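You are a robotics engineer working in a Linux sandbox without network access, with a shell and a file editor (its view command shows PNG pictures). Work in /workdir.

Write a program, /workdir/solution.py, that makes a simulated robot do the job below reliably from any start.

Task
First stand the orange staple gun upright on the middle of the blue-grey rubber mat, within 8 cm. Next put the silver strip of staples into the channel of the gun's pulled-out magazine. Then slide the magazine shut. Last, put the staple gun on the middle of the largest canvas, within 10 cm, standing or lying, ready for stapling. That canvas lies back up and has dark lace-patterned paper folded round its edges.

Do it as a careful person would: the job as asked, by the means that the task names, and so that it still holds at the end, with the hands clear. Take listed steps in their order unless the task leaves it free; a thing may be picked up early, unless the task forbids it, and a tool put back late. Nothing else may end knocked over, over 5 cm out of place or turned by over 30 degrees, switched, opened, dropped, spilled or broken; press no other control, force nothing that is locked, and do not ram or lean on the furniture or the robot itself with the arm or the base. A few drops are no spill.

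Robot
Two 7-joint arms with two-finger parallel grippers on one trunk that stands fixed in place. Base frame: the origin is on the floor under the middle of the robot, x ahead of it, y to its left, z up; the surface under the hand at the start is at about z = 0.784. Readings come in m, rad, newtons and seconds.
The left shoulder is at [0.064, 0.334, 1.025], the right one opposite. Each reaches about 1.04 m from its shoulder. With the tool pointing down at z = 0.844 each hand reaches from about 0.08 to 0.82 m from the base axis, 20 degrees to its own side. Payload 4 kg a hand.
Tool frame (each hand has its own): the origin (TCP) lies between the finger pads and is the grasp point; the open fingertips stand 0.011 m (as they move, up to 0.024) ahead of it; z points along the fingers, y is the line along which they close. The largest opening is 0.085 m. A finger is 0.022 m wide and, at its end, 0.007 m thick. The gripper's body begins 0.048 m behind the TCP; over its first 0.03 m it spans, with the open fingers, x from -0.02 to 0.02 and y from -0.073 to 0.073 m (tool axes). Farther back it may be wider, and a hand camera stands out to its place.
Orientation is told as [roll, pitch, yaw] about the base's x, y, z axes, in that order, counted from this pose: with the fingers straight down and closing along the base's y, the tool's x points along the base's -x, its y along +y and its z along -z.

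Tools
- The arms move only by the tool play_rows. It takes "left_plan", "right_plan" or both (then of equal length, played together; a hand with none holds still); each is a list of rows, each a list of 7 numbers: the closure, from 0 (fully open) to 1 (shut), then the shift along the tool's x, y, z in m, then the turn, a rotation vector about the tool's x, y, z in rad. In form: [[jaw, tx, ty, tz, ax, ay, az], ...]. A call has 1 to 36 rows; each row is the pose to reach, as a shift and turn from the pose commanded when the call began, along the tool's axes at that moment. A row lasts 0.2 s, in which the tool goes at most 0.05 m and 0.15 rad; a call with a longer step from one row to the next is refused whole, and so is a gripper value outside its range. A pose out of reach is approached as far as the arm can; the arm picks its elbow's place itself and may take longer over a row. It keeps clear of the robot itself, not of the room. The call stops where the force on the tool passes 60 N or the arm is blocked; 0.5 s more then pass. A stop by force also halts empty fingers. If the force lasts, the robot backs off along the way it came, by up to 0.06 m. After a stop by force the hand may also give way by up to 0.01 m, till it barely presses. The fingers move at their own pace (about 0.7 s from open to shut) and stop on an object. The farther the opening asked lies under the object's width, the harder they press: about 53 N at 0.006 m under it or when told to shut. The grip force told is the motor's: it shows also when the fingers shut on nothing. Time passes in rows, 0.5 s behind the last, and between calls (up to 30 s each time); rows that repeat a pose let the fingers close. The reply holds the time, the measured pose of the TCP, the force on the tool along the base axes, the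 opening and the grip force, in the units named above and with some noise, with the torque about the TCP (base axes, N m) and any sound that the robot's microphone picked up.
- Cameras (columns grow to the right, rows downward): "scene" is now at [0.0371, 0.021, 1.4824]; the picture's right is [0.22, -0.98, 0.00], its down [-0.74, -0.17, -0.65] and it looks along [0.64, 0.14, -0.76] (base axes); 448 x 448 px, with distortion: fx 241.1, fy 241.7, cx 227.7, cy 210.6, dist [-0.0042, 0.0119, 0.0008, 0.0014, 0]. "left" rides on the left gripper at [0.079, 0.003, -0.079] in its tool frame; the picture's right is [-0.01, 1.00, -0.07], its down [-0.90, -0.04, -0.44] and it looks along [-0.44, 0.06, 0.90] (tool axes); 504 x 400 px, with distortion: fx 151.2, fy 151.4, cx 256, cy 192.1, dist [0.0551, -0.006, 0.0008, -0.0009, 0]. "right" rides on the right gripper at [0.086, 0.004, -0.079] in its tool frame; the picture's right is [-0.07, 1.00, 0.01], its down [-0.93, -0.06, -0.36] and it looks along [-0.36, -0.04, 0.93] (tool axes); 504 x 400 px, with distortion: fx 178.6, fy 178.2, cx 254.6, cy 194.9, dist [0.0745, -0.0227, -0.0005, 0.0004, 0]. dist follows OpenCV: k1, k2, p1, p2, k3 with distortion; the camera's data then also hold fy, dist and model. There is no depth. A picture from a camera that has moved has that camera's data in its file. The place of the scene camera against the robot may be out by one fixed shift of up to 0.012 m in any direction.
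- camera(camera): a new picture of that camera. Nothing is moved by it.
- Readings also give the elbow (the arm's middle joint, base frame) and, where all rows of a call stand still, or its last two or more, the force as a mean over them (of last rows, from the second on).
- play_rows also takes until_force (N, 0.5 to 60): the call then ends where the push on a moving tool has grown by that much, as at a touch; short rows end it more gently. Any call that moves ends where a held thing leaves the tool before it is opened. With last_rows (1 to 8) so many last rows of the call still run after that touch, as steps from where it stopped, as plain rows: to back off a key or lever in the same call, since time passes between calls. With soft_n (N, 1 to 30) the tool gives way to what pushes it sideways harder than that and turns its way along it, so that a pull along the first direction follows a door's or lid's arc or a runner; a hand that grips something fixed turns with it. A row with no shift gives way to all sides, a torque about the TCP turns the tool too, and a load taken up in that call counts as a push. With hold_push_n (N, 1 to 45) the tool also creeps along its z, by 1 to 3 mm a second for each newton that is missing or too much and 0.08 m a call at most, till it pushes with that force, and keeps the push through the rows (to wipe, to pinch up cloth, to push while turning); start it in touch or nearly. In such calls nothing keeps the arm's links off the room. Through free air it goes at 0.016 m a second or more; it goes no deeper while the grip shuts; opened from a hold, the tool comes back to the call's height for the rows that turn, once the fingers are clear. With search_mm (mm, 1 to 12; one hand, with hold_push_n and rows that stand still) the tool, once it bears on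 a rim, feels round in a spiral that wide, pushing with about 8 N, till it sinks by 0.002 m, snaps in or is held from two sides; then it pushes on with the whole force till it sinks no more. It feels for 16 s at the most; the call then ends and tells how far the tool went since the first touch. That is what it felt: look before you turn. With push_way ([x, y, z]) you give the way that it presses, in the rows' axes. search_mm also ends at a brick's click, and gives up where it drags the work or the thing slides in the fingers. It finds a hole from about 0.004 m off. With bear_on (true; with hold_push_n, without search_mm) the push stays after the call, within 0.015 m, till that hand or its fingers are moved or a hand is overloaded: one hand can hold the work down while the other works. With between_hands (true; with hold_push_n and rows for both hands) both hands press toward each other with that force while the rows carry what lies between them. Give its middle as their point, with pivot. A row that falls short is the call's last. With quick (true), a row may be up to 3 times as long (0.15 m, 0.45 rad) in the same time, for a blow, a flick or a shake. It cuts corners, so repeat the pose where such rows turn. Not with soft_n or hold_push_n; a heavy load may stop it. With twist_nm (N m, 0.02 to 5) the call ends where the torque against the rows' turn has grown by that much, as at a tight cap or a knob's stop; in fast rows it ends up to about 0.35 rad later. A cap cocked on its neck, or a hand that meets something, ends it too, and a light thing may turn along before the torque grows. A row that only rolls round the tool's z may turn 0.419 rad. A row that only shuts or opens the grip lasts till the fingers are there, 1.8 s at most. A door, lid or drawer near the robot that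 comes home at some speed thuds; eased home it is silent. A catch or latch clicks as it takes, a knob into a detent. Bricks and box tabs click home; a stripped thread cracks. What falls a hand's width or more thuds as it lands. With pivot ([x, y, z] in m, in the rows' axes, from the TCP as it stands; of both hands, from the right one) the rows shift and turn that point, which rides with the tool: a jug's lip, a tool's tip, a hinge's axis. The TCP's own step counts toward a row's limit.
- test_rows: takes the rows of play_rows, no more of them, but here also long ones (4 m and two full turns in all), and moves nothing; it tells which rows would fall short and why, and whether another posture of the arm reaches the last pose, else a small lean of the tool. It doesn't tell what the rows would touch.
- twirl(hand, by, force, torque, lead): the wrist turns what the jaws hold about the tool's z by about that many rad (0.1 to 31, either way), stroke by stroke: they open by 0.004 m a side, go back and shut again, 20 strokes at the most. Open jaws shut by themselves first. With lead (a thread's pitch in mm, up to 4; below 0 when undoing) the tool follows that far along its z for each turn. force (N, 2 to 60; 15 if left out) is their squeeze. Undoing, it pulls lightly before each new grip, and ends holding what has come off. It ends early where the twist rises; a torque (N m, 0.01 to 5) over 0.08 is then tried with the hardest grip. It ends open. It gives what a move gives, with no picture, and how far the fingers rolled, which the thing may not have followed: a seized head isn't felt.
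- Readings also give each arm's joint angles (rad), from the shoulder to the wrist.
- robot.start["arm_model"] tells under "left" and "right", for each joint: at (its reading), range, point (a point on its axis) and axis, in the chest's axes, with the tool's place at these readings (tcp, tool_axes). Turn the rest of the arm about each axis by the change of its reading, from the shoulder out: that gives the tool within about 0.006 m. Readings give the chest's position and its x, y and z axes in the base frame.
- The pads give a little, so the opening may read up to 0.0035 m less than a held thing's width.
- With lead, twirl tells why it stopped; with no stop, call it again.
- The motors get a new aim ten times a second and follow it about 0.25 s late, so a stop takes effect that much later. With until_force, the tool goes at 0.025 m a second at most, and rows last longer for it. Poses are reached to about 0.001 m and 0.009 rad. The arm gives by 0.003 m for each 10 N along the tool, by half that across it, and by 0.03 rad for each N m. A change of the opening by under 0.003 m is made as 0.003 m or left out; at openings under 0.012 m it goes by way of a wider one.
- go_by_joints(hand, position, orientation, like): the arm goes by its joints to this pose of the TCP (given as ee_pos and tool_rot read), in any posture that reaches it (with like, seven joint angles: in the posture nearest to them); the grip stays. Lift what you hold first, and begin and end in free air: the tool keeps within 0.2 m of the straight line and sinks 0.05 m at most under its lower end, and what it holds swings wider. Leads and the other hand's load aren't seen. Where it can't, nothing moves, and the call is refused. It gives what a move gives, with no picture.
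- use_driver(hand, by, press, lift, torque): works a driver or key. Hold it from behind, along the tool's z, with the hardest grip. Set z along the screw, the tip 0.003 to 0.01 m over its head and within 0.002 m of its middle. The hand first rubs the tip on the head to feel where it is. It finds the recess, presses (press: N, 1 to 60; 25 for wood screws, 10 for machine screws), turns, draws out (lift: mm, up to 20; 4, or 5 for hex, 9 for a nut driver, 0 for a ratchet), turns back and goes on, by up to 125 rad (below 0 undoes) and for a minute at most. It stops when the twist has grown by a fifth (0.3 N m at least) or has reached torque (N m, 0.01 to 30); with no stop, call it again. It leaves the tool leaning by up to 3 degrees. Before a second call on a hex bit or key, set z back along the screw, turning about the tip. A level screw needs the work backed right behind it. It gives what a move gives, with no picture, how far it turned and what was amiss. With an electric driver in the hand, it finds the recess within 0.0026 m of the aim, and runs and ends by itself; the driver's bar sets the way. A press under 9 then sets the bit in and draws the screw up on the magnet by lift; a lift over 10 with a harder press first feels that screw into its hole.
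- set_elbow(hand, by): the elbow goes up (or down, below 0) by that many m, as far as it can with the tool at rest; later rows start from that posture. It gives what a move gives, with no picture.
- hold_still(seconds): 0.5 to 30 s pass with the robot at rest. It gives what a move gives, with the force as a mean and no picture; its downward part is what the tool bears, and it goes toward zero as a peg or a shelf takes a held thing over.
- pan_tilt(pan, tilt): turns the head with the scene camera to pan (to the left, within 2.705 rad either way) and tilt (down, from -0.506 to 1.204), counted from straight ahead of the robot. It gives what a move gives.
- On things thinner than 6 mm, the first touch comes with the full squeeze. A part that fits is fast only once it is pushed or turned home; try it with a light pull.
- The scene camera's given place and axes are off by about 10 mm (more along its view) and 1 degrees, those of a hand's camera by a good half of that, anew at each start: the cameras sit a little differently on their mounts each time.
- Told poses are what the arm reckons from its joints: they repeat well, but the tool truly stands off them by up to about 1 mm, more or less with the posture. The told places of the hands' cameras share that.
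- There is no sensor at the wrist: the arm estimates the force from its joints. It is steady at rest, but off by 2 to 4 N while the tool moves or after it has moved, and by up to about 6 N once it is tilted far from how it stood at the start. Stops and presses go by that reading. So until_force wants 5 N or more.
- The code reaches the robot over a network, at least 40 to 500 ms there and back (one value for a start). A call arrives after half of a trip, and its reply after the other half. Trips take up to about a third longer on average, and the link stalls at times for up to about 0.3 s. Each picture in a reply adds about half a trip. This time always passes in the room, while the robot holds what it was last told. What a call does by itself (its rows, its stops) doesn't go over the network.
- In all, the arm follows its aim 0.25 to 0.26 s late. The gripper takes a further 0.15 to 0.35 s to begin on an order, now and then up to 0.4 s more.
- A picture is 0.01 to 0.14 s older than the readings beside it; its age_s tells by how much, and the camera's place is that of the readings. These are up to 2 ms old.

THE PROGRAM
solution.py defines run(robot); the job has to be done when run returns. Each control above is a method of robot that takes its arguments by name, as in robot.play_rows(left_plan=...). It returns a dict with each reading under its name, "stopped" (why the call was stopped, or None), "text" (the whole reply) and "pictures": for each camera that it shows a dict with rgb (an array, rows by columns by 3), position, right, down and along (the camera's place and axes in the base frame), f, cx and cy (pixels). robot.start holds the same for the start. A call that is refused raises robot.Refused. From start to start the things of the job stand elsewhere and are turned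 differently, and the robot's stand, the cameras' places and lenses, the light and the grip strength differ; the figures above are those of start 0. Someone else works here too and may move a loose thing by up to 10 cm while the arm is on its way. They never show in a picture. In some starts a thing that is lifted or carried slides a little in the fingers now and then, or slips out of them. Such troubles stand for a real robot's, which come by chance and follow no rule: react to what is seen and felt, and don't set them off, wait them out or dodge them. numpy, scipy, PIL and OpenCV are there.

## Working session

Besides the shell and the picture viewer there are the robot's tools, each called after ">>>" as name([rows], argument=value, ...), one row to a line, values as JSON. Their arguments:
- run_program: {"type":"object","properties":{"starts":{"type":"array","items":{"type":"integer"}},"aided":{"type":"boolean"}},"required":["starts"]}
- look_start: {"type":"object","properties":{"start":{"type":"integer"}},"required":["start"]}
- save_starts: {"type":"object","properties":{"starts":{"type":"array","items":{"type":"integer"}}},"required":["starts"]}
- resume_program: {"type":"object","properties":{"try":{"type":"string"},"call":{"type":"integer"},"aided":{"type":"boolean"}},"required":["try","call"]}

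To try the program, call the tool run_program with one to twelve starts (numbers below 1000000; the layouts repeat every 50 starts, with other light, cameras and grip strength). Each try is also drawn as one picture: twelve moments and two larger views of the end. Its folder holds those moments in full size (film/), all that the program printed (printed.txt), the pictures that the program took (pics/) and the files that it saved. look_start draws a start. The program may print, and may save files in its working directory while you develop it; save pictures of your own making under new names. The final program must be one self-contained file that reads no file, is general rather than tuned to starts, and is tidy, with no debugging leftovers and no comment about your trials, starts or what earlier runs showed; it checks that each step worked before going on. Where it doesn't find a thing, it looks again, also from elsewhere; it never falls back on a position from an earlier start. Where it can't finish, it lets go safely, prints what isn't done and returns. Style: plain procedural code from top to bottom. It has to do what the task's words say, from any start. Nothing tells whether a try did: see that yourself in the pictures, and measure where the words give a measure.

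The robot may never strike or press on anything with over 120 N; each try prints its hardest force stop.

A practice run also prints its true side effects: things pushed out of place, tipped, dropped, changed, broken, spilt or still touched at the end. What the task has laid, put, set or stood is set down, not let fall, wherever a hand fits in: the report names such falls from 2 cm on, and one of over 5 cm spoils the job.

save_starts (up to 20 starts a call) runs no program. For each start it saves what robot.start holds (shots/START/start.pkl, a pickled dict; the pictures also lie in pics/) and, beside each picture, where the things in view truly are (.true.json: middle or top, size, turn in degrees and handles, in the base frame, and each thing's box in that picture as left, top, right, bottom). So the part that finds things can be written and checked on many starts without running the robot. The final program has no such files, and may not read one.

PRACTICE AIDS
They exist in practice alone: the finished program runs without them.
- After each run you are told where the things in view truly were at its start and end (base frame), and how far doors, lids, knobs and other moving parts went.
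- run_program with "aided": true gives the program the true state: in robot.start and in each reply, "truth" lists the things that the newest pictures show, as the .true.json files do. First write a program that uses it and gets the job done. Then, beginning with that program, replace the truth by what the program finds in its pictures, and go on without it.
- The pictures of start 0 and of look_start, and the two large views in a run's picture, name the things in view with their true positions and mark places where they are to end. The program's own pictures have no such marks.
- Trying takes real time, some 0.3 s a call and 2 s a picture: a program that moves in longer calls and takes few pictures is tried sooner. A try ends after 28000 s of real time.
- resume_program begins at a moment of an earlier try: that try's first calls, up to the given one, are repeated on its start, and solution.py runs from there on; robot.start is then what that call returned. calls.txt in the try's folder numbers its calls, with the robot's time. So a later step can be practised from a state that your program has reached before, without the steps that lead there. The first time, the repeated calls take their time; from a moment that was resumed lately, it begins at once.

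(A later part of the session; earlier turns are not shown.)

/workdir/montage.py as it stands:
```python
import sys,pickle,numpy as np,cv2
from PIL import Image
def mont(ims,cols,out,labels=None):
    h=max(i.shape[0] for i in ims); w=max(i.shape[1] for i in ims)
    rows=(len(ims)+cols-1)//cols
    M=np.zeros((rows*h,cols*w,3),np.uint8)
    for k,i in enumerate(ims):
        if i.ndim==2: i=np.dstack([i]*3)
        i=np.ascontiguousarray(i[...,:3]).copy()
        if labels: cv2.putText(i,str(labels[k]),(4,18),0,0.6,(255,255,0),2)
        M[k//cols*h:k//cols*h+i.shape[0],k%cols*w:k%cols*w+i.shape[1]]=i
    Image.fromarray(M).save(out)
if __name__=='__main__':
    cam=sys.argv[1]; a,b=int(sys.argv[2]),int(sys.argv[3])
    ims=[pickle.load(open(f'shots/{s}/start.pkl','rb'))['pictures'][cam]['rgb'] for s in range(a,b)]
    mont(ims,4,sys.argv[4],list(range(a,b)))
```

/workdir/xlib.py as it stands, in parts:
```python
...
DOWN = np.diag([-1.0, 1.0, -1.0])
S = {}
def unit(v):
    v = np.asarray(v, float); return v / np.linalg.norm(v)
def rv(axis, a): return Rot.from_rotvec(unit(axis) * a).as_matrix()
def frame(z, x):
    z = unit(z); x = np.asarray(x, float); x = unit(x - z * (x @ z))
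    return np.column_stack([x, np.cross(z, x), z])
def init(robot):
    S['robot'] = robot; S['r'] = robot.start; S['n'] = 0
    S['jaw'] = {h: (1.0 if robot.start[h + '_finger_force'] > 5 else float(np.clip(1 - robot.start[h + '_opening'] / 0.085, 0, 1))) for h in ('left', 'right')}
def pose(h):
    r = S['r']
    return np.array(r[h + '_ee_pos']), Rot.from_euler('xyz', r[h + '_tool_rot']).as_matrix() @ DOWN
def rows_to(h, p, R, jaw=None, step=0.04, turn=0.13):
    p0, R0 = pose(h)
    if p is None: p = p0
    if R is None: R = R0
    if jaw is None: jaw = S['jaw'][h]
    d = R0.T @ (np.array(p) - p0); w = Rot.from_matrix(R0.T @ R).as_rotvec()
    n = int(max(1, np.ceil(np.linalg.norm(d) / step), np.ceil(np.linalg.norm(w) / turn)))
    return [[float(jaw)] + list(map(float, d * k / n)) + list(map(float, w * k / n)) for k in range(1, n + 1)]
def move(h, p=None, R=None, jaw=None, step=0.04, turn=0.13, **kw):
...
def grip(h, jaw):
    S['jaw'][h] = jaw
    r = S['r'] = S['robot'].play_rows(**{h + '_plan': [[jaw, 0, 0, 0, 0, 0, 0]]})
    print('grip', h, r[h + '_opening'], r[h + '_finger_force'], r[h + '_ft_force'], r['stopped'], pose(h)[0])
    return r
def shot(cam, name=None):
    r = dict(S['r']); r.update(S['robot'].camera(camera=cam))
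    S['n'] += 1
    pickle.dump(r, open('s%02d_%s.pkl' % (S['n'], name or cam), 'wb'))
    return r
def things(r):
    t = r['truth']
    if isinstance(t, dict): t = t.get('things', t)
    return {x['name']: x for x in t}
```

```bash
cd /workdir; cat > mp.py <<'E'
import sys,glob,numpy as np,cv2,os
from PIL import Image
from montage import mont
out,cols,sc=sys.argv[1],int(sys.argv[2]),float(sys.argv[3])
fs=sys.argv[4:]
mont([cv2.resize(np.array(Image.open(f).convert('RGB')),None,fx=sc,fy=sc,interpolation=cv2.INTER_CUBIC if sc>=1 else cv2.INTER_AREA) for f in fs],cols,out,[f.replace('runs/','').replace('/pics','')[:-4] for f in fs])
E
ls runs/004_start0/pics/*.png; python3 mp.py v/a.png 2 2 runs/004_start0/pics/00{2,4,6}_right.png runs/004_start0/pics/019_left.png; python3 mp.py v/b.png 3 1.3 runs/004_start0/pics/01{3,5,7}_left.png
```

```text
runs/004_start0/pics/000_left.png
runs/004_start0/pics/000_right.png
runs/004_start0/pics/000_scene.png
runs/004_start0/pics/002_right.png
runs/004_start0/pics/004_right.png
runs/004_start0/pics/007_right.png
runs/004_start0/pics/009_right.png
runs/004_start0/pics/011_right.png
runs/004_start0/pics/015_left.png
runs/004_start0/pics/018_left.png
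runs/004_start0/pics/020_left.png
runs/004_start0/pics/023_left.pngTraceback (most recent call last):
  File "/workdir/mp.py", line 6, in <module>
    mont([cv2.resize(np.array(Image.open(f).convert('RGB')),None,fx=sc,fy=sc,interpolation=cv2.INTER_CUBIC if sc>=1 else cv2.INTER_AREA) for f in fs],cols,out,[f.replace('runs/','').replace('/pics','')[:-4] for f in fs])
                              ~~~~~~~~~~^^^
    fp = builtins.open(filename, "rb")
FileNotFoundError: [Errno 2] No such file or directory: 'runs/004_start0/pics/006_right.png'
Traceback (most recent call last):
  File "/workdir/mp.py", line 6, in <module>
    mont([cv2.resize(np.array(Image.open(f).convert('RGB')),None,fx=sc,fy=sc,interpolation=cv2.INTER_CUBIC if sc>=1 else cv2.INTER_AREA) for f in fs],cols,out,[f.replace('runs/','').replace('/pics','')[:-4] for f in fs])
                              ~~~~~~~~~~^^^
FileNotFoundError: [Errno 2] No such file or directory: 'runs/004_start0/pics/013_left.png'
```

View /workdir/v/a.png

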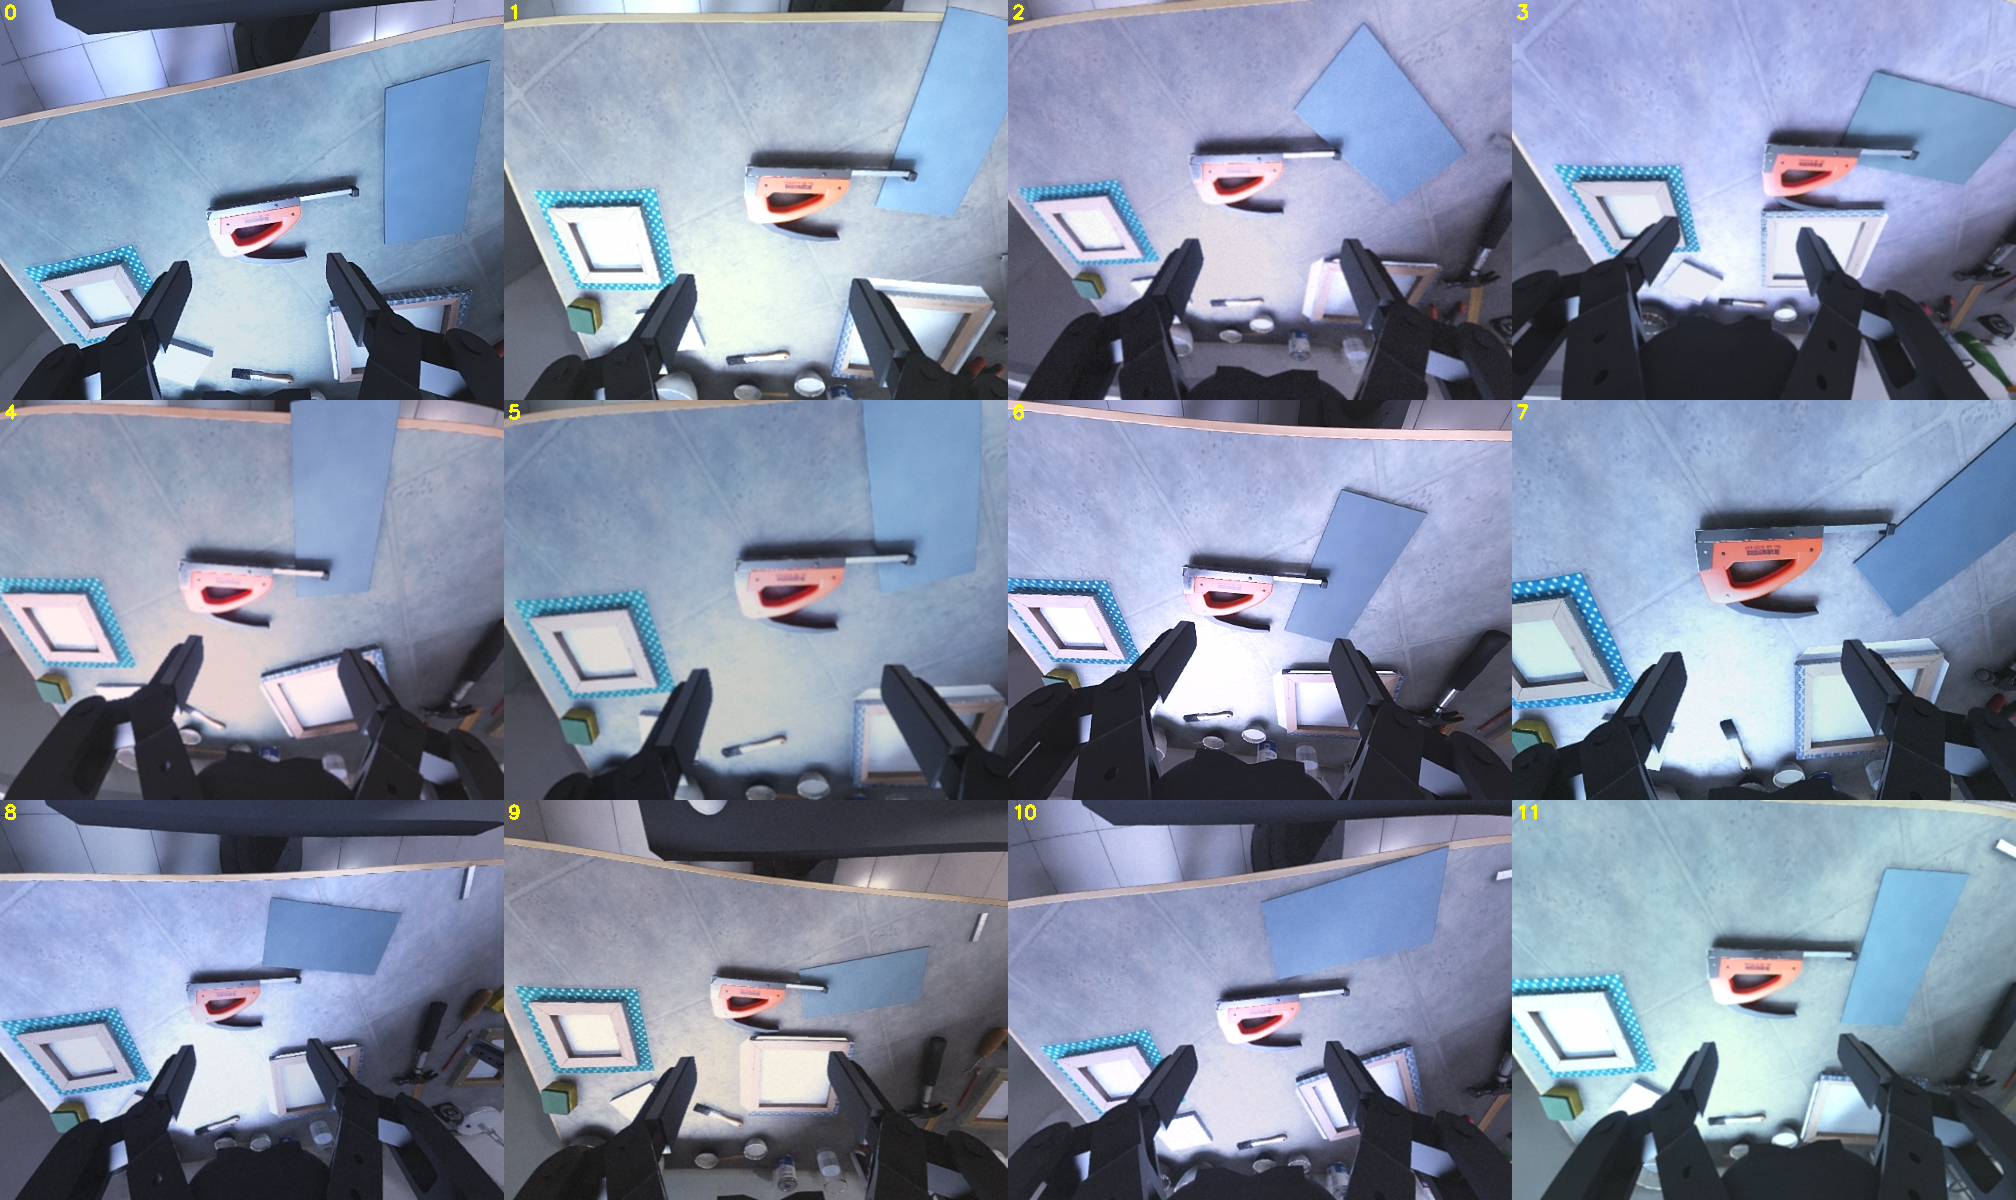

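View /workdir/v/b.png

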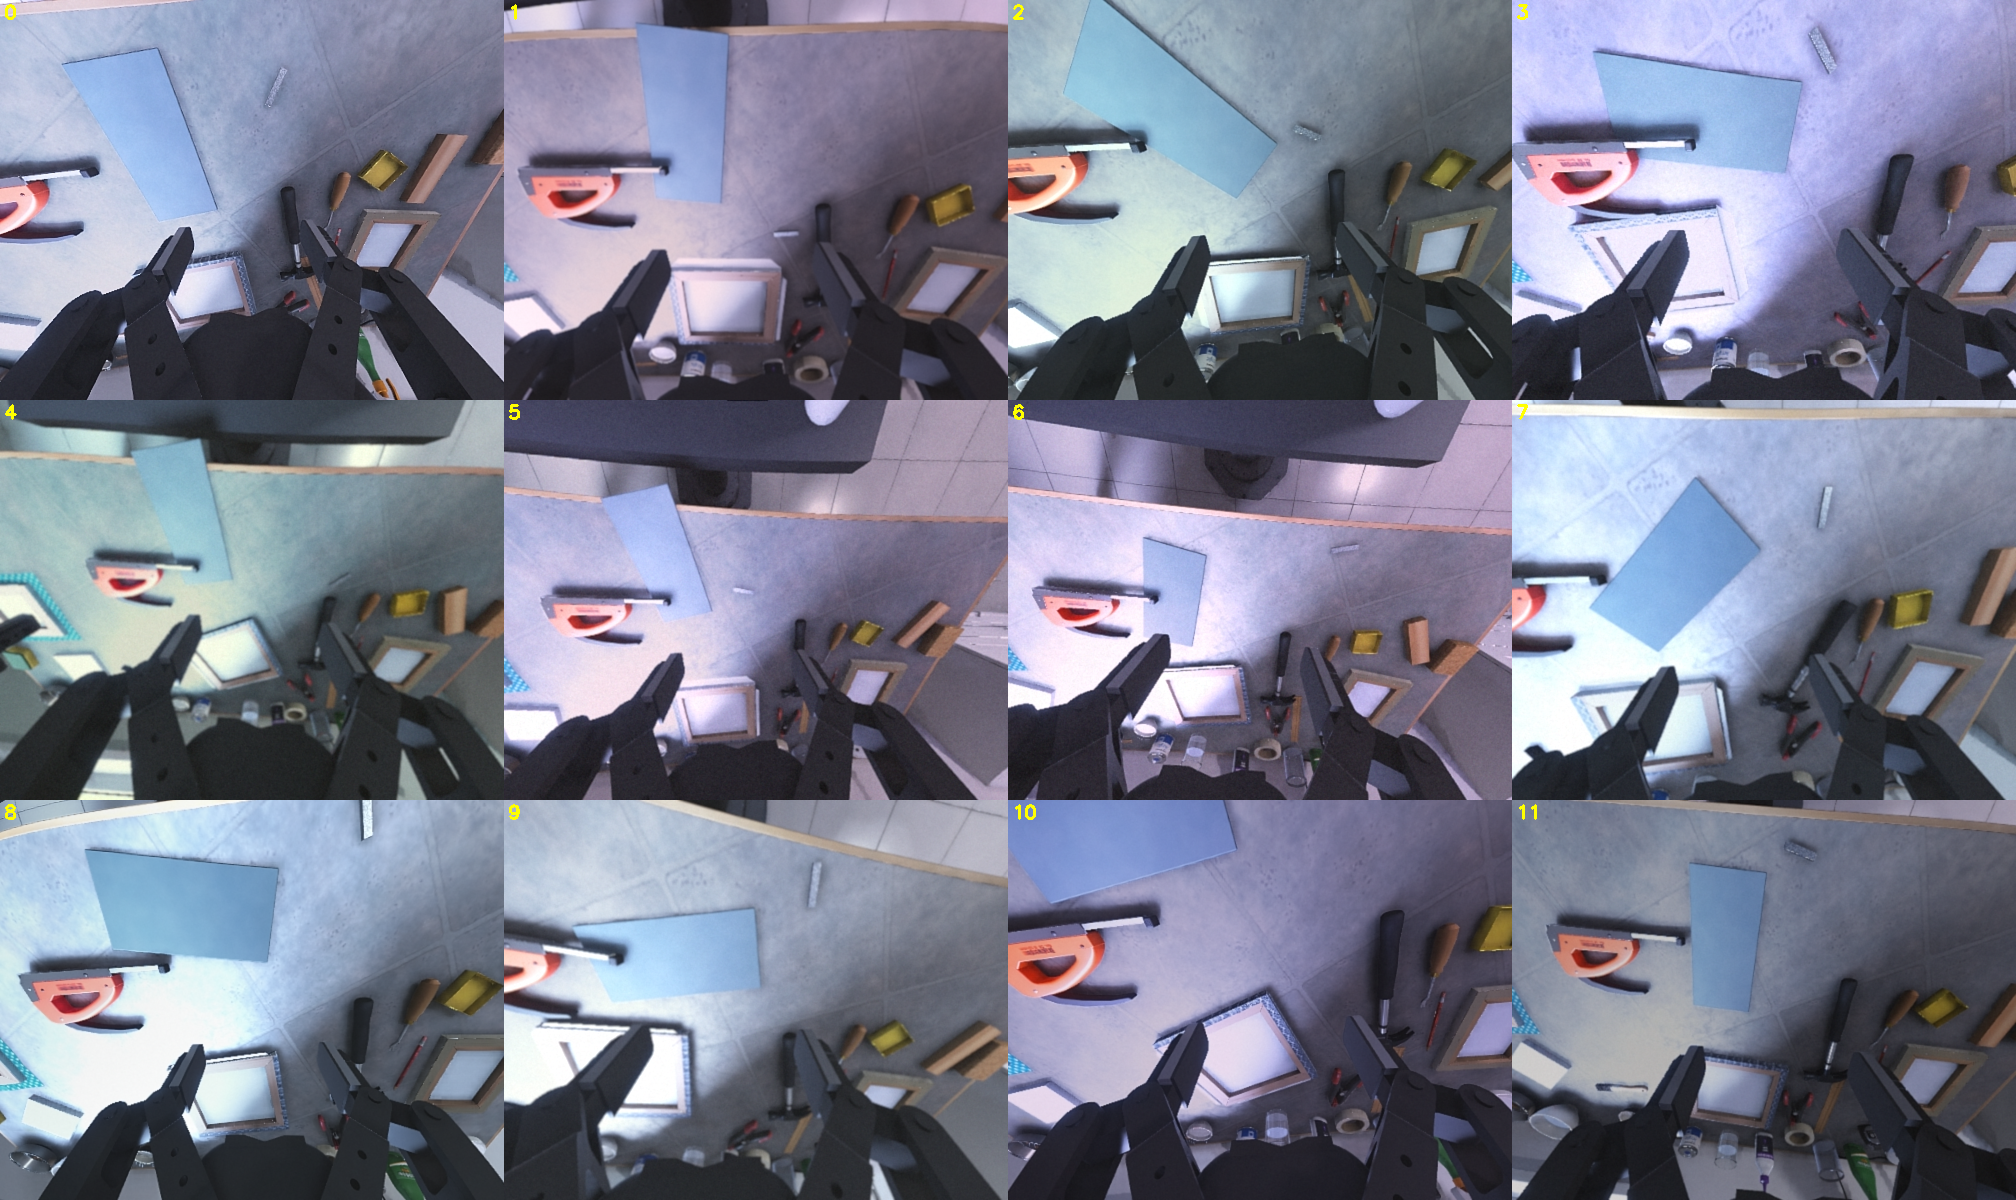

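```bash
cd /workdir; rm v/*.png; python3 mp.py v/a.png 2 1.7 runs/004_start0/pics/00{2,4,7}_right.png runs/004_start0/pics/023_left.png; python3 mp.py v/b.png 3 1 runs/004_start0/pics/0{15,18,20}_left.png
```

```text
(no output)
```

View /workdir/v/a.png

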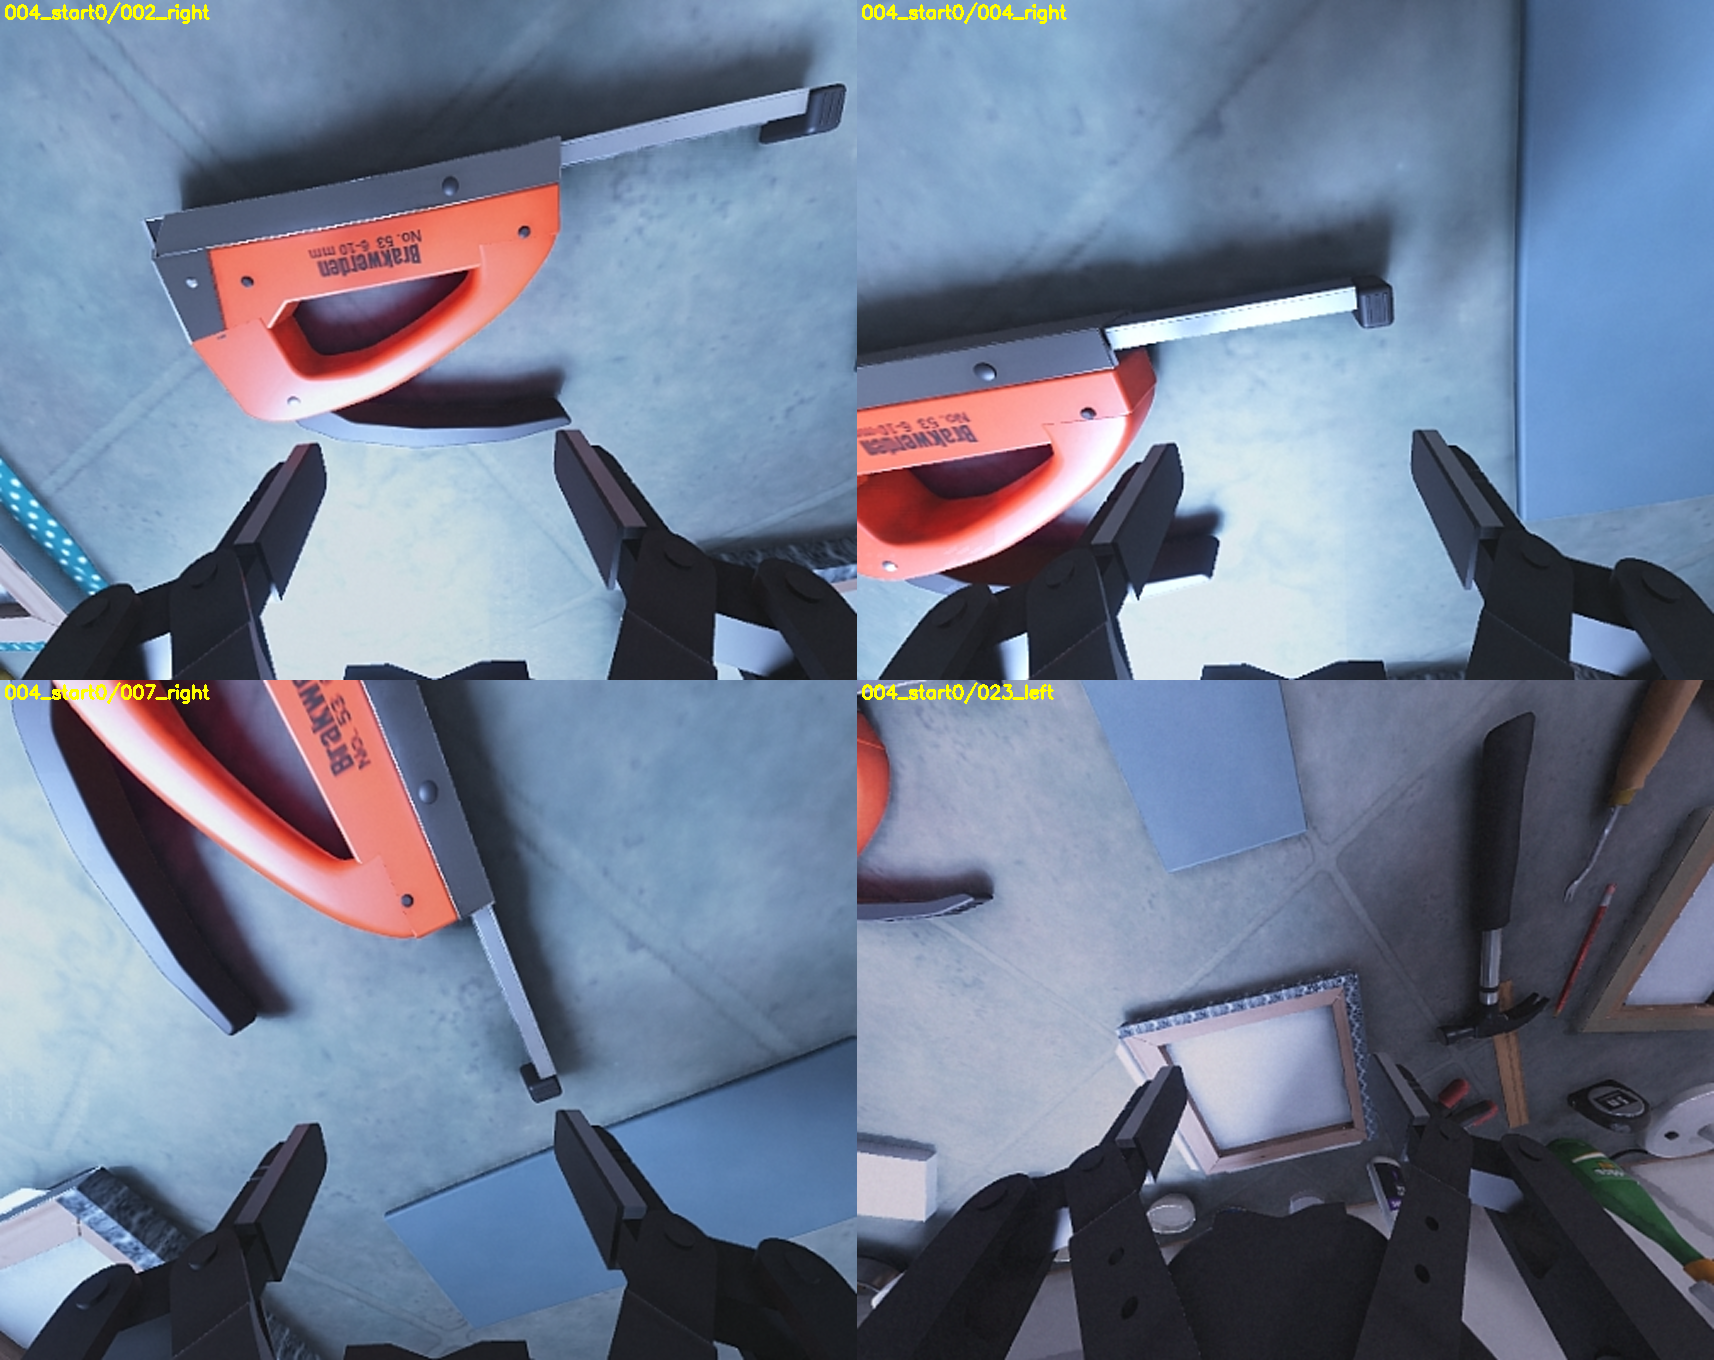

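View /workdir/v/b.png

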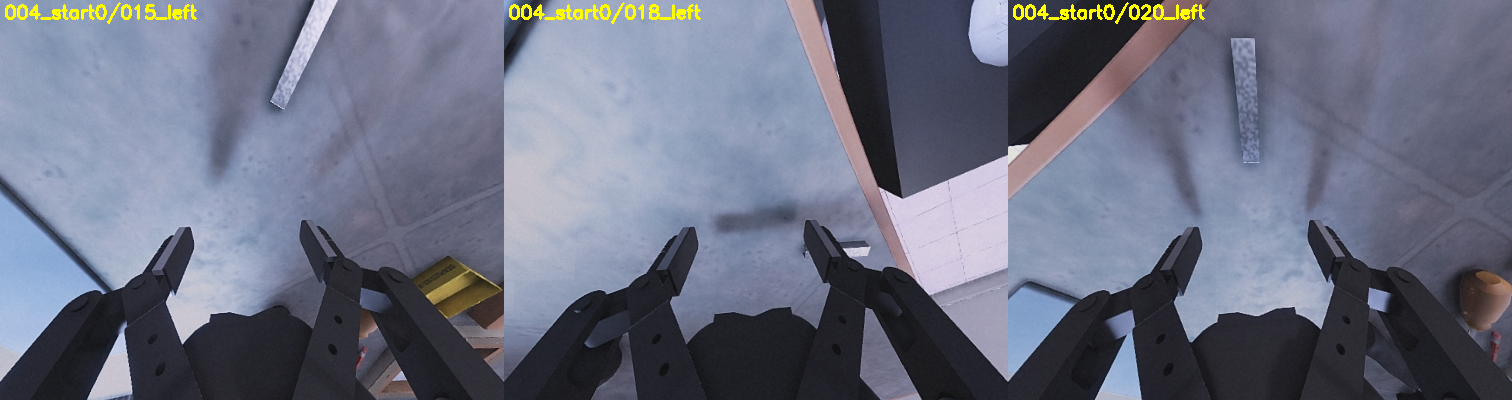

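```bash
cd /workdir; cat > vis0.py <<'E'
import numpy as np,cv2,pickle
def project(pic,P):
    R=np.array([pic['right'],pic['down'],pic['along']]); q=(np.asarray(P)-pic['position'])@R.T
    z=np.maximum(q[...,2],1e-3); x=q[...,0]/z; y=q[...,1]/z
    k1,k2,p1,p2,k3=pic['dist']; r2=np.minimum(x*x+y*y,4.0); k=1+k1*r2+k2*r2**2+k3*r2**3
    xd=x*k+2*p1*x*y+p2*(r2+2*x*x); yd=y*k+p1*(r2+2*y*y)+2*p2*x*y
    return np.stack([pic['f']*xd+pic['cx'],pic['fy']*yd+pic['cy']],-1)
def ortho(pic,o,a,b,ra,rb,res):
    A,B=np.meshgrid(np.arange(ra[0],ra[1],res),np.arange(rb[0],rb[1],res))
    uv=project(pic,o+A[...,None]*a+B[...,None]*b).astype(np.float32)
    return cv2.remap(pic['rgb'],uv[...,0],uv[...,1],cv2.INTER_CUBIC)
def grid(im,ra,rb,res,st=0.01,flip=True):
    im=np.ascontiguousarray(im[::-1]) if flip else im.copy(); H=im.shape[0]; o=im.copy()
    for u in np.arange(np.ceil(ra[0]/st),ra[1]/st):
        x=int(round((u*st-ra[0])/res)); cv2.line(o,(x,0),(x,H),(0,255,0),1)
    for v in np.arange(np.ceil(rb[0]/st),rb[1]/st):
        y=int(round((v*st-rb[0])/res)); y=H-1-y if flip else y; cv2.line(o,(0,y),(im.shape[1],y),(0,255,0),1)
    im=cv2.addWeighted(im,0.75,o,0.25,0)
    for u in np.arange(np.ceil(ra[0]/st),ra[1]/st):
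        x=int(round((u*st-ra[0])/res)); cv2.putText(im,'%d'%round(u*st*1000),(x-10,12),0,0.38,(255,255,0),1)
    for v in np.arange(np.ceil(rb[0]/st),rb[1]/st):
        y=int(round((v*st-rb[0])/res)); y=H-1-y if flip else y; cv2.putText(im,'%d'%round(v*st*1000),(0,y+4),0,0.38,(255,255,0),1)
    return im
E
python3 - <<'E'
from vis0 import *
from PIL import Image
r=pickle.load(open('runs/004_start0/s01_right.pkl','rb')); p=r['pictures']['right']
a=np.radians(95.9); U=np.array([np.cos(a),np.sin(a),0]); V=np.array([np.sin(a),-np.cos(a),0])
o=np.array([0.549,-0.161,0.811])-0.059*V
ra,rb=(-0.12,0.23),(-0.02,0.17)
Image.fromarray(grid(ortho(p,o,U,V,ra,rb,0.00025),ra,rb,0.00025)).save('v/a.png')
np.set_printoptions(precision=2,suppress=True,linewidth=200)
for s in range(0,40,2):
    d=pickle.load(open(f'shots/{s}/start.pkl','rb')); print(s,np.array(d['left_joint angles']),np.array(d['right_joint angles']),d['left_tool_rot'],d['right_tool_rot'],d['chest position'])
E
```

```text
0 [ 0.76  0.36  1.1   1.62 -0.33  1.36 -2.75] [-0.03  0.33 -0.66  1.52  0.2   1.36  2.5 ] [0.0, -0.002, -0.002] [0.0, 0.002, -0.002] [-0.0002, -0.0001, 1.0249]
2 [-0.18  0.44 -0.69  1.4   0.28  1.4   2.63] [ 0.14  0.33 -0.49  1.39  0.15  1.46  2.52] [0.0, 0.0, -0.002] [0.0, 0.0, 0.0] [0.0001, 0.0001, 1.0249]
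4 [ 0.48  0.18 -0.22  1.33  0.04  1.63  2.44] [-0.51  0.36 -1.23  1.49  0.35  1.52  2.43] [0.0, 0.0, 0.0] [-0.001, 0.0, 0.0] [-0.0002, 0.0001, 1.0248]
6 [ 0.63  0.17 -0.04  1.35  0.01  1.62  2.48] [-0.64  0.53 -1.29  1.47  0.52  1.51  2.51] [-0.002, 0.0, 0.0] [-0.004, -0.002, 0.003] [-0.0, 0.0, 1.0249]
8 [-0.37  0.58 -1.09  1.41  0.51  1.46  2.43] [ 0.19  0.35 -0.47  1.32  0.15  1.51  2.49] [0.0, -0.003, -0.002] [0.0, 0.0, 0.0] [-0.0, -0.0001, 1.0247]
10 [-0.14  0.46 -0.69  1.35  0.29  1.43  2.61] [-0.34  0.39 -1.07  1.54  0.35  1.41  2.39] [0.0, 0.0, 0.0] [0.0, 0.0, 0.0] [0.0, 0.0002, 1.0249]
12 [ 0.16  0.43 -0.6   1.4   0.24  1.38  2.38] [-0.68  0.4  -1.45  1.46  0.4   1.63  2.4 ] [0.0, 0.0, 0.0] [0.0, -0.002, 0.0] [0.0001, 0.0, 1.0248]
14 [ 0.45  0.41 -0.24  1.1   0.09  1.63  2.48] [-0.84  0.62 -1.6   1.47  0.62  1.67  2.44] [-0.004, -0.001, 0.002] [0.0, -0.002, 0.0] [-0.0002, 0.0001, 1.0247]
16 [ 0.07  0.25 -0.47  1.39  0.11  1.52  2.62] [-0.4   0.39 -1.16  1.47  0.35  1.51  2.39] [0.0, 0.0, 0.0] [0.0, 0.0, 0.0] [-0.0, -0.0, 1.025]
18 [-0.09  0.27 -0.67  1.47  0.17  1.46  2.57] [-0.46  0.27 -1.06  1.45  0.23  1.55  2.56] [0.0, 0.0, 0.0] [0.002, -0.001, 0.0] [-0.0, 0.0, 1.0248]
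20 [-0.02  0.35 -0.68  1.48  0.23  1.38  2.46] [-0.57  0.29 -1.16  1.56  0.27  1.47  2.54] [0.002, -0.002, 0.002] [0.002, 0.0, -0.003] [0.0, 0.0001, 1.025]
22 [ 0.07  0.28 -0.52  1.3   0.14  1.6   2.57] [-0.18  0.25 -0.72  1.54  0.16  1.41  2.6 ] [0.0, 0.0, 0.0] [0.0, 0.0, 0.0] [-0.0, 0.0, 1.0247]
24 [ 0.39  0.41 -0.31  1.27  0.12  1.48  2.46] [-0.85  0.38 -1.56  1.5   0.38  1.63  2.45] [0.0, -0.002, 0.002] [0.002, -0.002, -0.004] [0.0001, -0.0001, 1.0247]
26 [-0.25  0.46 -0.8   1.39  0.33  1.43  2.6 ] [-0.71  0.71 -1.41  1.42  0.7   1.58  2.5 ] [-0.002, -0.002, 0.003] [0.0, -0.004, 0.0] [0.0, 0.0003, 1.0248]
28 [ 0.12  0.29 -0.47  1.4   0.13  1.49  2.56] [-0.51  0.52 -1.17  1.41  0.48  1.52  2.51] [0.0, 0.0, 0.0] [0.0, 0.0, 0.0] [0.0002, 0.0, 1.0249]
30 [ 0.37  0.38 -0.29  1.25  0.11  1.53  2.49] [ 0.7   0.43  1.13  1.59 -0.39  1.37 -2.67] [0.0, 0.002, 0.0] [0.0, 0.0, 0.0] [0.0, -0.0001, 1.025]
32 [-0.15  0.24 -0.67  1.48  0.15  1.47  2.62] [-0.76  0.56 -1.44  1.49  0.56  1.57  2.49] [0.0, 0.0, 0.002] [0.0, 0.0, 0.0] [-0.0001, 0.0001, 1.0248]
34 [-0.56  0.44 -1.41  1.44  0.43  1.62  2.34] [ 0.07  0.36 -0.62  1.38  0.21  1.47  2.46] [0.002, -0.002, 0.0] [0.0, 0.0, 0.0] [-0.0001, 0.0001, 1.0249]
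36 [ 0.31  0.41 -0.38  1.39  0.15  1.37  2.45] [-0.24  0.2  -0.72  1.4   0.13  1.59  2.66] [0.0, 0.002, 0.0] [0.002, -0.001, -0.004] [-0.0, 0.0001, 1.0248]
38 [-0.13  0.46 -0.68  1.34  0.28  1.44  2.61] [-0.22  0.21 -0.72  1.4   0.14  1.58  2.65] [0.0, 0.0, -0.002] [0.0, 0.0, 0.0] [-0.0, 0.0001, 1.0248]
```

View /workdir/v/a.png

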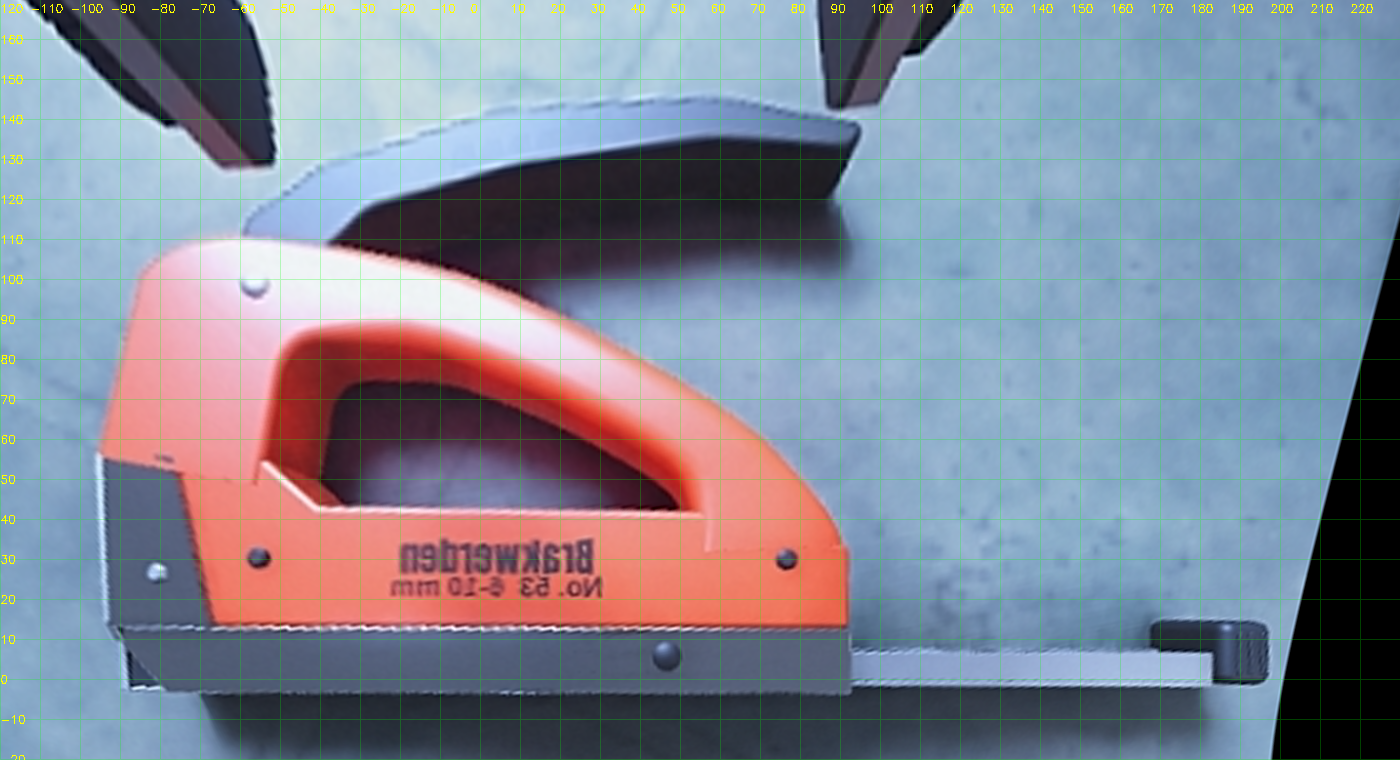

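```bash
cd /workdir; cat > xkin.py <<'E'
def rot(axis, a):
    x, y, z = axis
    K = np.array([[0, -z, y], [z, 0, -x], [-y, x, 0]])
    return np.eye(3) + np.sin(a) * K + (1 - np.cos(a)) * K @ K
def load_arms(start):
    c = np.array(start['chest position']); S['arm'] = {}
    for h, m in start['arm_model'].items():
        S['arm'][h] = dict(at=np.array(m['at']), lim=np.array(m['range']), pt=np.array(m['point']) + c,
            ax=np.array([unit(a) for a in m['axis']]), tcp=np.array(m['tcp']) + c, R=np.array(m['tool_axes']).T)
def fk(h, q):
    m = S['arm'][h]; R = np.eye(3); t = np.zeros(3); P = []; A = []
    for i in range(7):
        p = R @ m['pt'][i] + t; P.append(p); A.append(R @ m['ax'][i])
        R = R @ rot(m['ax'][i], q[i] - m['at'][i]); t = p - R @ m['pt'][i]
    return R @ m['tcp'] + t, R @ m['R'], np.array(P), np.array(A)
def ik(h, p, R, q0, it=60):
    lim = S['arm'][h]['lim']; q = np.array(q0, float)
    for _ in range(it):
        t, Q, P, A = fk(h, q)
        e = np.r_[p - t, 0.3 * cv2.Rodrigues(R @ Q.T)[0].ravel()]
        if np.linalg.norm(e) < 2e-4: return q
        J = np.vstack([np.cross(A, t - P).T, 0.3 * A.T])
        d = J.T @ np.linalg.solve(J @ J.T + 1e-4 * np.eye(6), e)
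        q = np.clip(q + d * min(1, 0.5 / np.abs(d).max()), lim[:, 0], lim[:, 1])
    return None
E
cat > x2.py <<'E'
def byj(h, p, R, like=None):
    kw = {} if like is None else dict(like=[float(x) for x in like])
    r = S['r'] = S['robot'].go_by_joints(hand=h, position=[float(x) for x in p], orientation=[float(x) for x in Rot.from_matrix(R @ DOWN).as_euler('xyz')], **kw)
    print('byj', r['time_s'], pose(h)[0] - p, like, r[h + '_joint angles'], r['stopped'], r[h + '_elbow'], r[h + '_ft_force'], r[h + '_wrist_torque'])
def tell():
    T = things(shot('scene'))
    for k in ('staple gun', 'staple magazine', 'staple gun lever', 'staple channel'):
        print('   ', {a: b for a, b in T.get(k, {}).items() if a not in ('size', 'moves', 'shut_open')})
    return T
def run(robot):
    init(robot); load_arms(robot.start)
    T = things(robot.start)
    g = np.array(T['staple gun']['centre'])
    R = rv([0, 0, 1], np.pi) @ DOWN
    p = np.array([0.4, 0.4, 1.0]); q = ik('left', p, R, [0, .4, 0, 1.6, 0, 1.2, 0]); byj('left', p, R, q)
    p = g + [0, 0, 0.15]; q = ik('right', p, R, [0.3, .4, 0, 1.6, 0, 1.2, 0]); byj('right', p, R, q)
    T = things(shot('right'))
    move('right', g + [0, 0, 0.06], rv([0, 0, 1], 2.0) @ DOWN)
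    T = things(shot('right'))
    g = np.array(T['staple gun']['centre']); U = unit(T['staple magazine']['axis']); W = np.array([0, 0, 1.]); V = np.cross(U, W)
    o = g - 0.059 * V
    a = np.radians(25); along = np.cos(a) * U - np.sin(a) * V
    R = frame(-W, -along); p = o + 0.008 * U + 0.090 * V; p[2] = 0.783 + 0.027
    move('right', p + [0, 0, 0.05], R, jaw=0.5); shot('right')
    move('right', p, R, until_force=10); shot('right')
    grip('right', 1.0); tell()
    print(robot.hold_still(seconds=1)['text'])
    move('right', p + [0, 0, 0.03], R); tell()
    r = robot.hold_still(seconds=1); print(r['right_ft_force'], r['right_wrist_torque'])
    Rs = rv(U, -np.pi / 2) @ R
    ps = p + [0, 0, 0.09]
    rows = rows_to('right', ps, Rs)
    print(robot.test_rows(right_plan=rows))
    move('right', p + [0, 0, 0.075], rv(U, -np.pi / 4) @ R); tell()
    move('right', ps, Rs); tell(); shot('right')
    print(S['r']['text'])
    m = np.array(T['iron rest']['top'])
    for psi in (-40, -20, 0, 20, 40, 60, 80, 100):
        print(psi, robot.test_rows(right_plan=rows_to('right', m + [0, 0, 0.1], rv(W, np.radians(psi)) @ Rs))['text'])
    move('right', m + [0, 0, 0.105], Rs); tell()
    move('right', m + [0, 0, 0.08], Rs, until_force=8); tell()
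    grip('right', 0.5); tell()
    move('right', pose('right')[0] - 0.08 * Rs[:, 2], Rs); T = tell(); shot('right')
    c = np.array(T['staple channel']['top'])
    move('left', c + [0, 0.015, 0.2], frame(-W, U)); shot('left')
    move('left', c + [0, 0.015, 0.08], frame(-W, U), jaw=0.87); shot('left')
    move('left', c + [0, 0.015, 0.045], frame(-W, U)); shot('left'); shot('right')
E
cat xlib.py xkin.py x2.py > solution.py
```

```text
(no output)
```

>>> run_program(starts=[0], aided=true)

```text
start 0: the program ran to its end; ended at 56 s after 45 calls; force stops 0; side effects: none; picture: runs/005_start0/film.png
truly, at the start (base frame, m): staple gun middle [0.549, -0.161, 0.797], turned -153.0 degrees; iron rest top [0.451, 0.163, 0.789], turned -80.0 degrees; strip of staples middle [0.337, 0.401, 0.787], turned 62.0 degrees; staple channel top [0.478, -0.022, 0.797], turned -153.0 degrees; staple magazine middle [0.481, -0.004, 0.797], slid to 0.095 (shut 0.0, open 0.095); large canvas middle [0.913, 0.179, 0.792], turned -82.0 degrees; silicone iron rest middle [0.451, 0.163, 0.786], turned -80.0 degrees; staple gun lever middle [0.625, -0.148, 0.797], turned to -0.0 degrees (shut 0.0, open 27.0); staple lifter middle [0.596, 0.562, 0.795], turned -4.0 degrees; staple box middle [0.505, 0.656, 0.793], turned -32.0 degrees; claw hammer middle [0.694, 0.469, 0.798], turned 11.0 degrees
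truly, at the end (base frame, m): staple gun middle [0.465, 0.155, 0.849], turned 6.0 degrees; iron rest top [0.451, 0.163, 0.789], turned -80.0 degrees; strip of staples middle [0.337, 0.401, 0.787], turned 62.0 degrees; staple channel top [0.449, 0.3, 0.792], turned 6.0 degrees; staple magazine middle [0.447, 0.317, 0.797], slid to 0.095 (shut 0.0, open 0.095); large canvas middle [0.913, 0.179, 0.792], turned -82.0 degrees; staple gun lever middle [0.465, 0.161, 0.926], turned to -0.0 degrees (shut 0.0, open 27.0); silicone iron rest middle [0.451, 0.163, 0.786], turned -80.0 degrees; staple lifter middle [0.596, 0.562, 0.795], turned -4.0 degrees; staple box middle [0.505, 0.656, 0.793], turned -32.0 degrees; claw hammer middle [0.694, 0.469, 0.798], turned 11.0 degrees; pencil middle [0.76, 0.599, 0.787], turned 0.0 degrees
truly, parts that move: staple magazine slides from 0 (shut) to 95 (open) mm: 95 at the start, 95 to 95 on the way, 95 at the end; staple gun lever turns from 0 (shut) to 27 (open) degrees: -0 at the start, -0 to -0 on the way, -0 at the end
h as was asked; the commanded pose now lies on the row's line, as far along as the tool got None [1.587, 1.204, 0.297, 1.712, -1.438, -1.264, -0.949]
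    {'name': 'staple gun', 'centre': [0.465, 0.155, 0.85], 'yaw': 6.0, 'tilt': 1, 'foot_top_z': [0.789, 0.911]}
    {'name': 'staple magazine', 'centre': [0.448, 0.317, 0.796], 'handles': [[0.444, 0.351, 0.799]], 'axis': [-0.11, 0.99, -0.02], 'now': 0.095}
    {'name': 'staple gun lever', 'centre': [0.465, 0.162, 0.927], 'handles': [[0.458, 0.226, 0.937]], 'axis': [-0.99, -0.11, 0.0], 'pivot': [0.472, 0.1, 0.895], 'now': -0.0}
    {'name': 'staple channel', 'top': [0.449, 0.3, 0.792], 'yaw': 6.0}
grip right 0.0431 0.1 [0.4, -1.4, 0.7] None [0.4513 0.1625 0.8805]
    {'name': 'staple gun', 'centre': [0.465, 0.155, 0.849], 'yaw': 6.0, 'tilt': 0, 'foot_top_z': [0.789, 0.908]}
    {'name': 'staple magazine', 'centre': [0.447, 0.317, 0.797], 'handles': [[0.443, 0.352, 0.8]], 'axis': [-0.11, 0.99, 0.0], 'now': 0.095}
    {'name': 'staple gun lever', 'centre': [0.465, 0.161, 0.926], 'handles': [[0.458, 0.225, 0.936]], 'axis': [-0.99, -0.11, 0.0], 'pivot': [0.472, 0.1, 0.892], 'now': -0.0}
    {'name': 'staple channel', 'top': [0.449, 0.3, 0.792], 'yaw': 6.0}
move right t 48.1 [0.3717 0.1548 0.8807] err [-0.      0.0003  0.0002] 0.0039 F [1.2, -1.8, -0.9] T [-0.01, 0.08, 0.4] open 0.0431 0.1 None None [1.672, 1.173, 0.164, 1.766, -1.539, -1.407, -0.932]
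    {'name': 'staple gun', 'centre': [0.465, 0.155, 0.849], 'yaw': 6.0, 'tilt': 0, 'foot_top_z': [0.789, 0.908]}
    {'name': 'staple magazine', 'centre': [0.447, 0.317, 0.797], 'handles': [[0.443, 0.352, 0.8]], 'axis': [-0.11, 0.99, 0.0], 'now': 0.095}
    {'name': 'staple gun lever', 'centre': [0.465, 0.161, 0.926], 'handles': [[0.458, 0.225, 0.936]], 'axis': [-0.99, -0.11, 0.0], 'pivot': [0.472, 0.1, 0.892], 'now': -0.0}
    {'name': 'staple channel', 'top': [0.449, 0.3, 0.792], 'yaw': 6.0}
move left t 52.1 [0.4487 0.3146 0.992 ] err [-0.0003 -0.0004  0.    ] 0.0036 F [-1.3, 2.2, 0.7] T [-0.39, -0.28, -0.02] open 0.0853 0.1 None None [0.229, 0.248, 0.241, 1.759, -0.061, 1.143, -1.642]
move left t 54.4 [0.4492 0.3154 0.8718] err [ 0.0002  0.0004 -0.0002] 0.0049 F [0.3, 1.3, 0.9] T [-0.19, 0.06, -0.02] open 0.0109 0.0 None None [0.194, 0.422, 0.216, 1.965, -0.131, 0.768, -1.569]
move left t 55.7 [0.4497 0.315  0.8371] err [0.0007 0.     0.0001] 0.0041 F [-2.6, 2.2, 2.3] T [-0.3, -0.35, 0.1] open 0.0109 0.1 None None [0.18, 0.492, 0.201, 2.002, -0.159, 0.661, -1.546]
```

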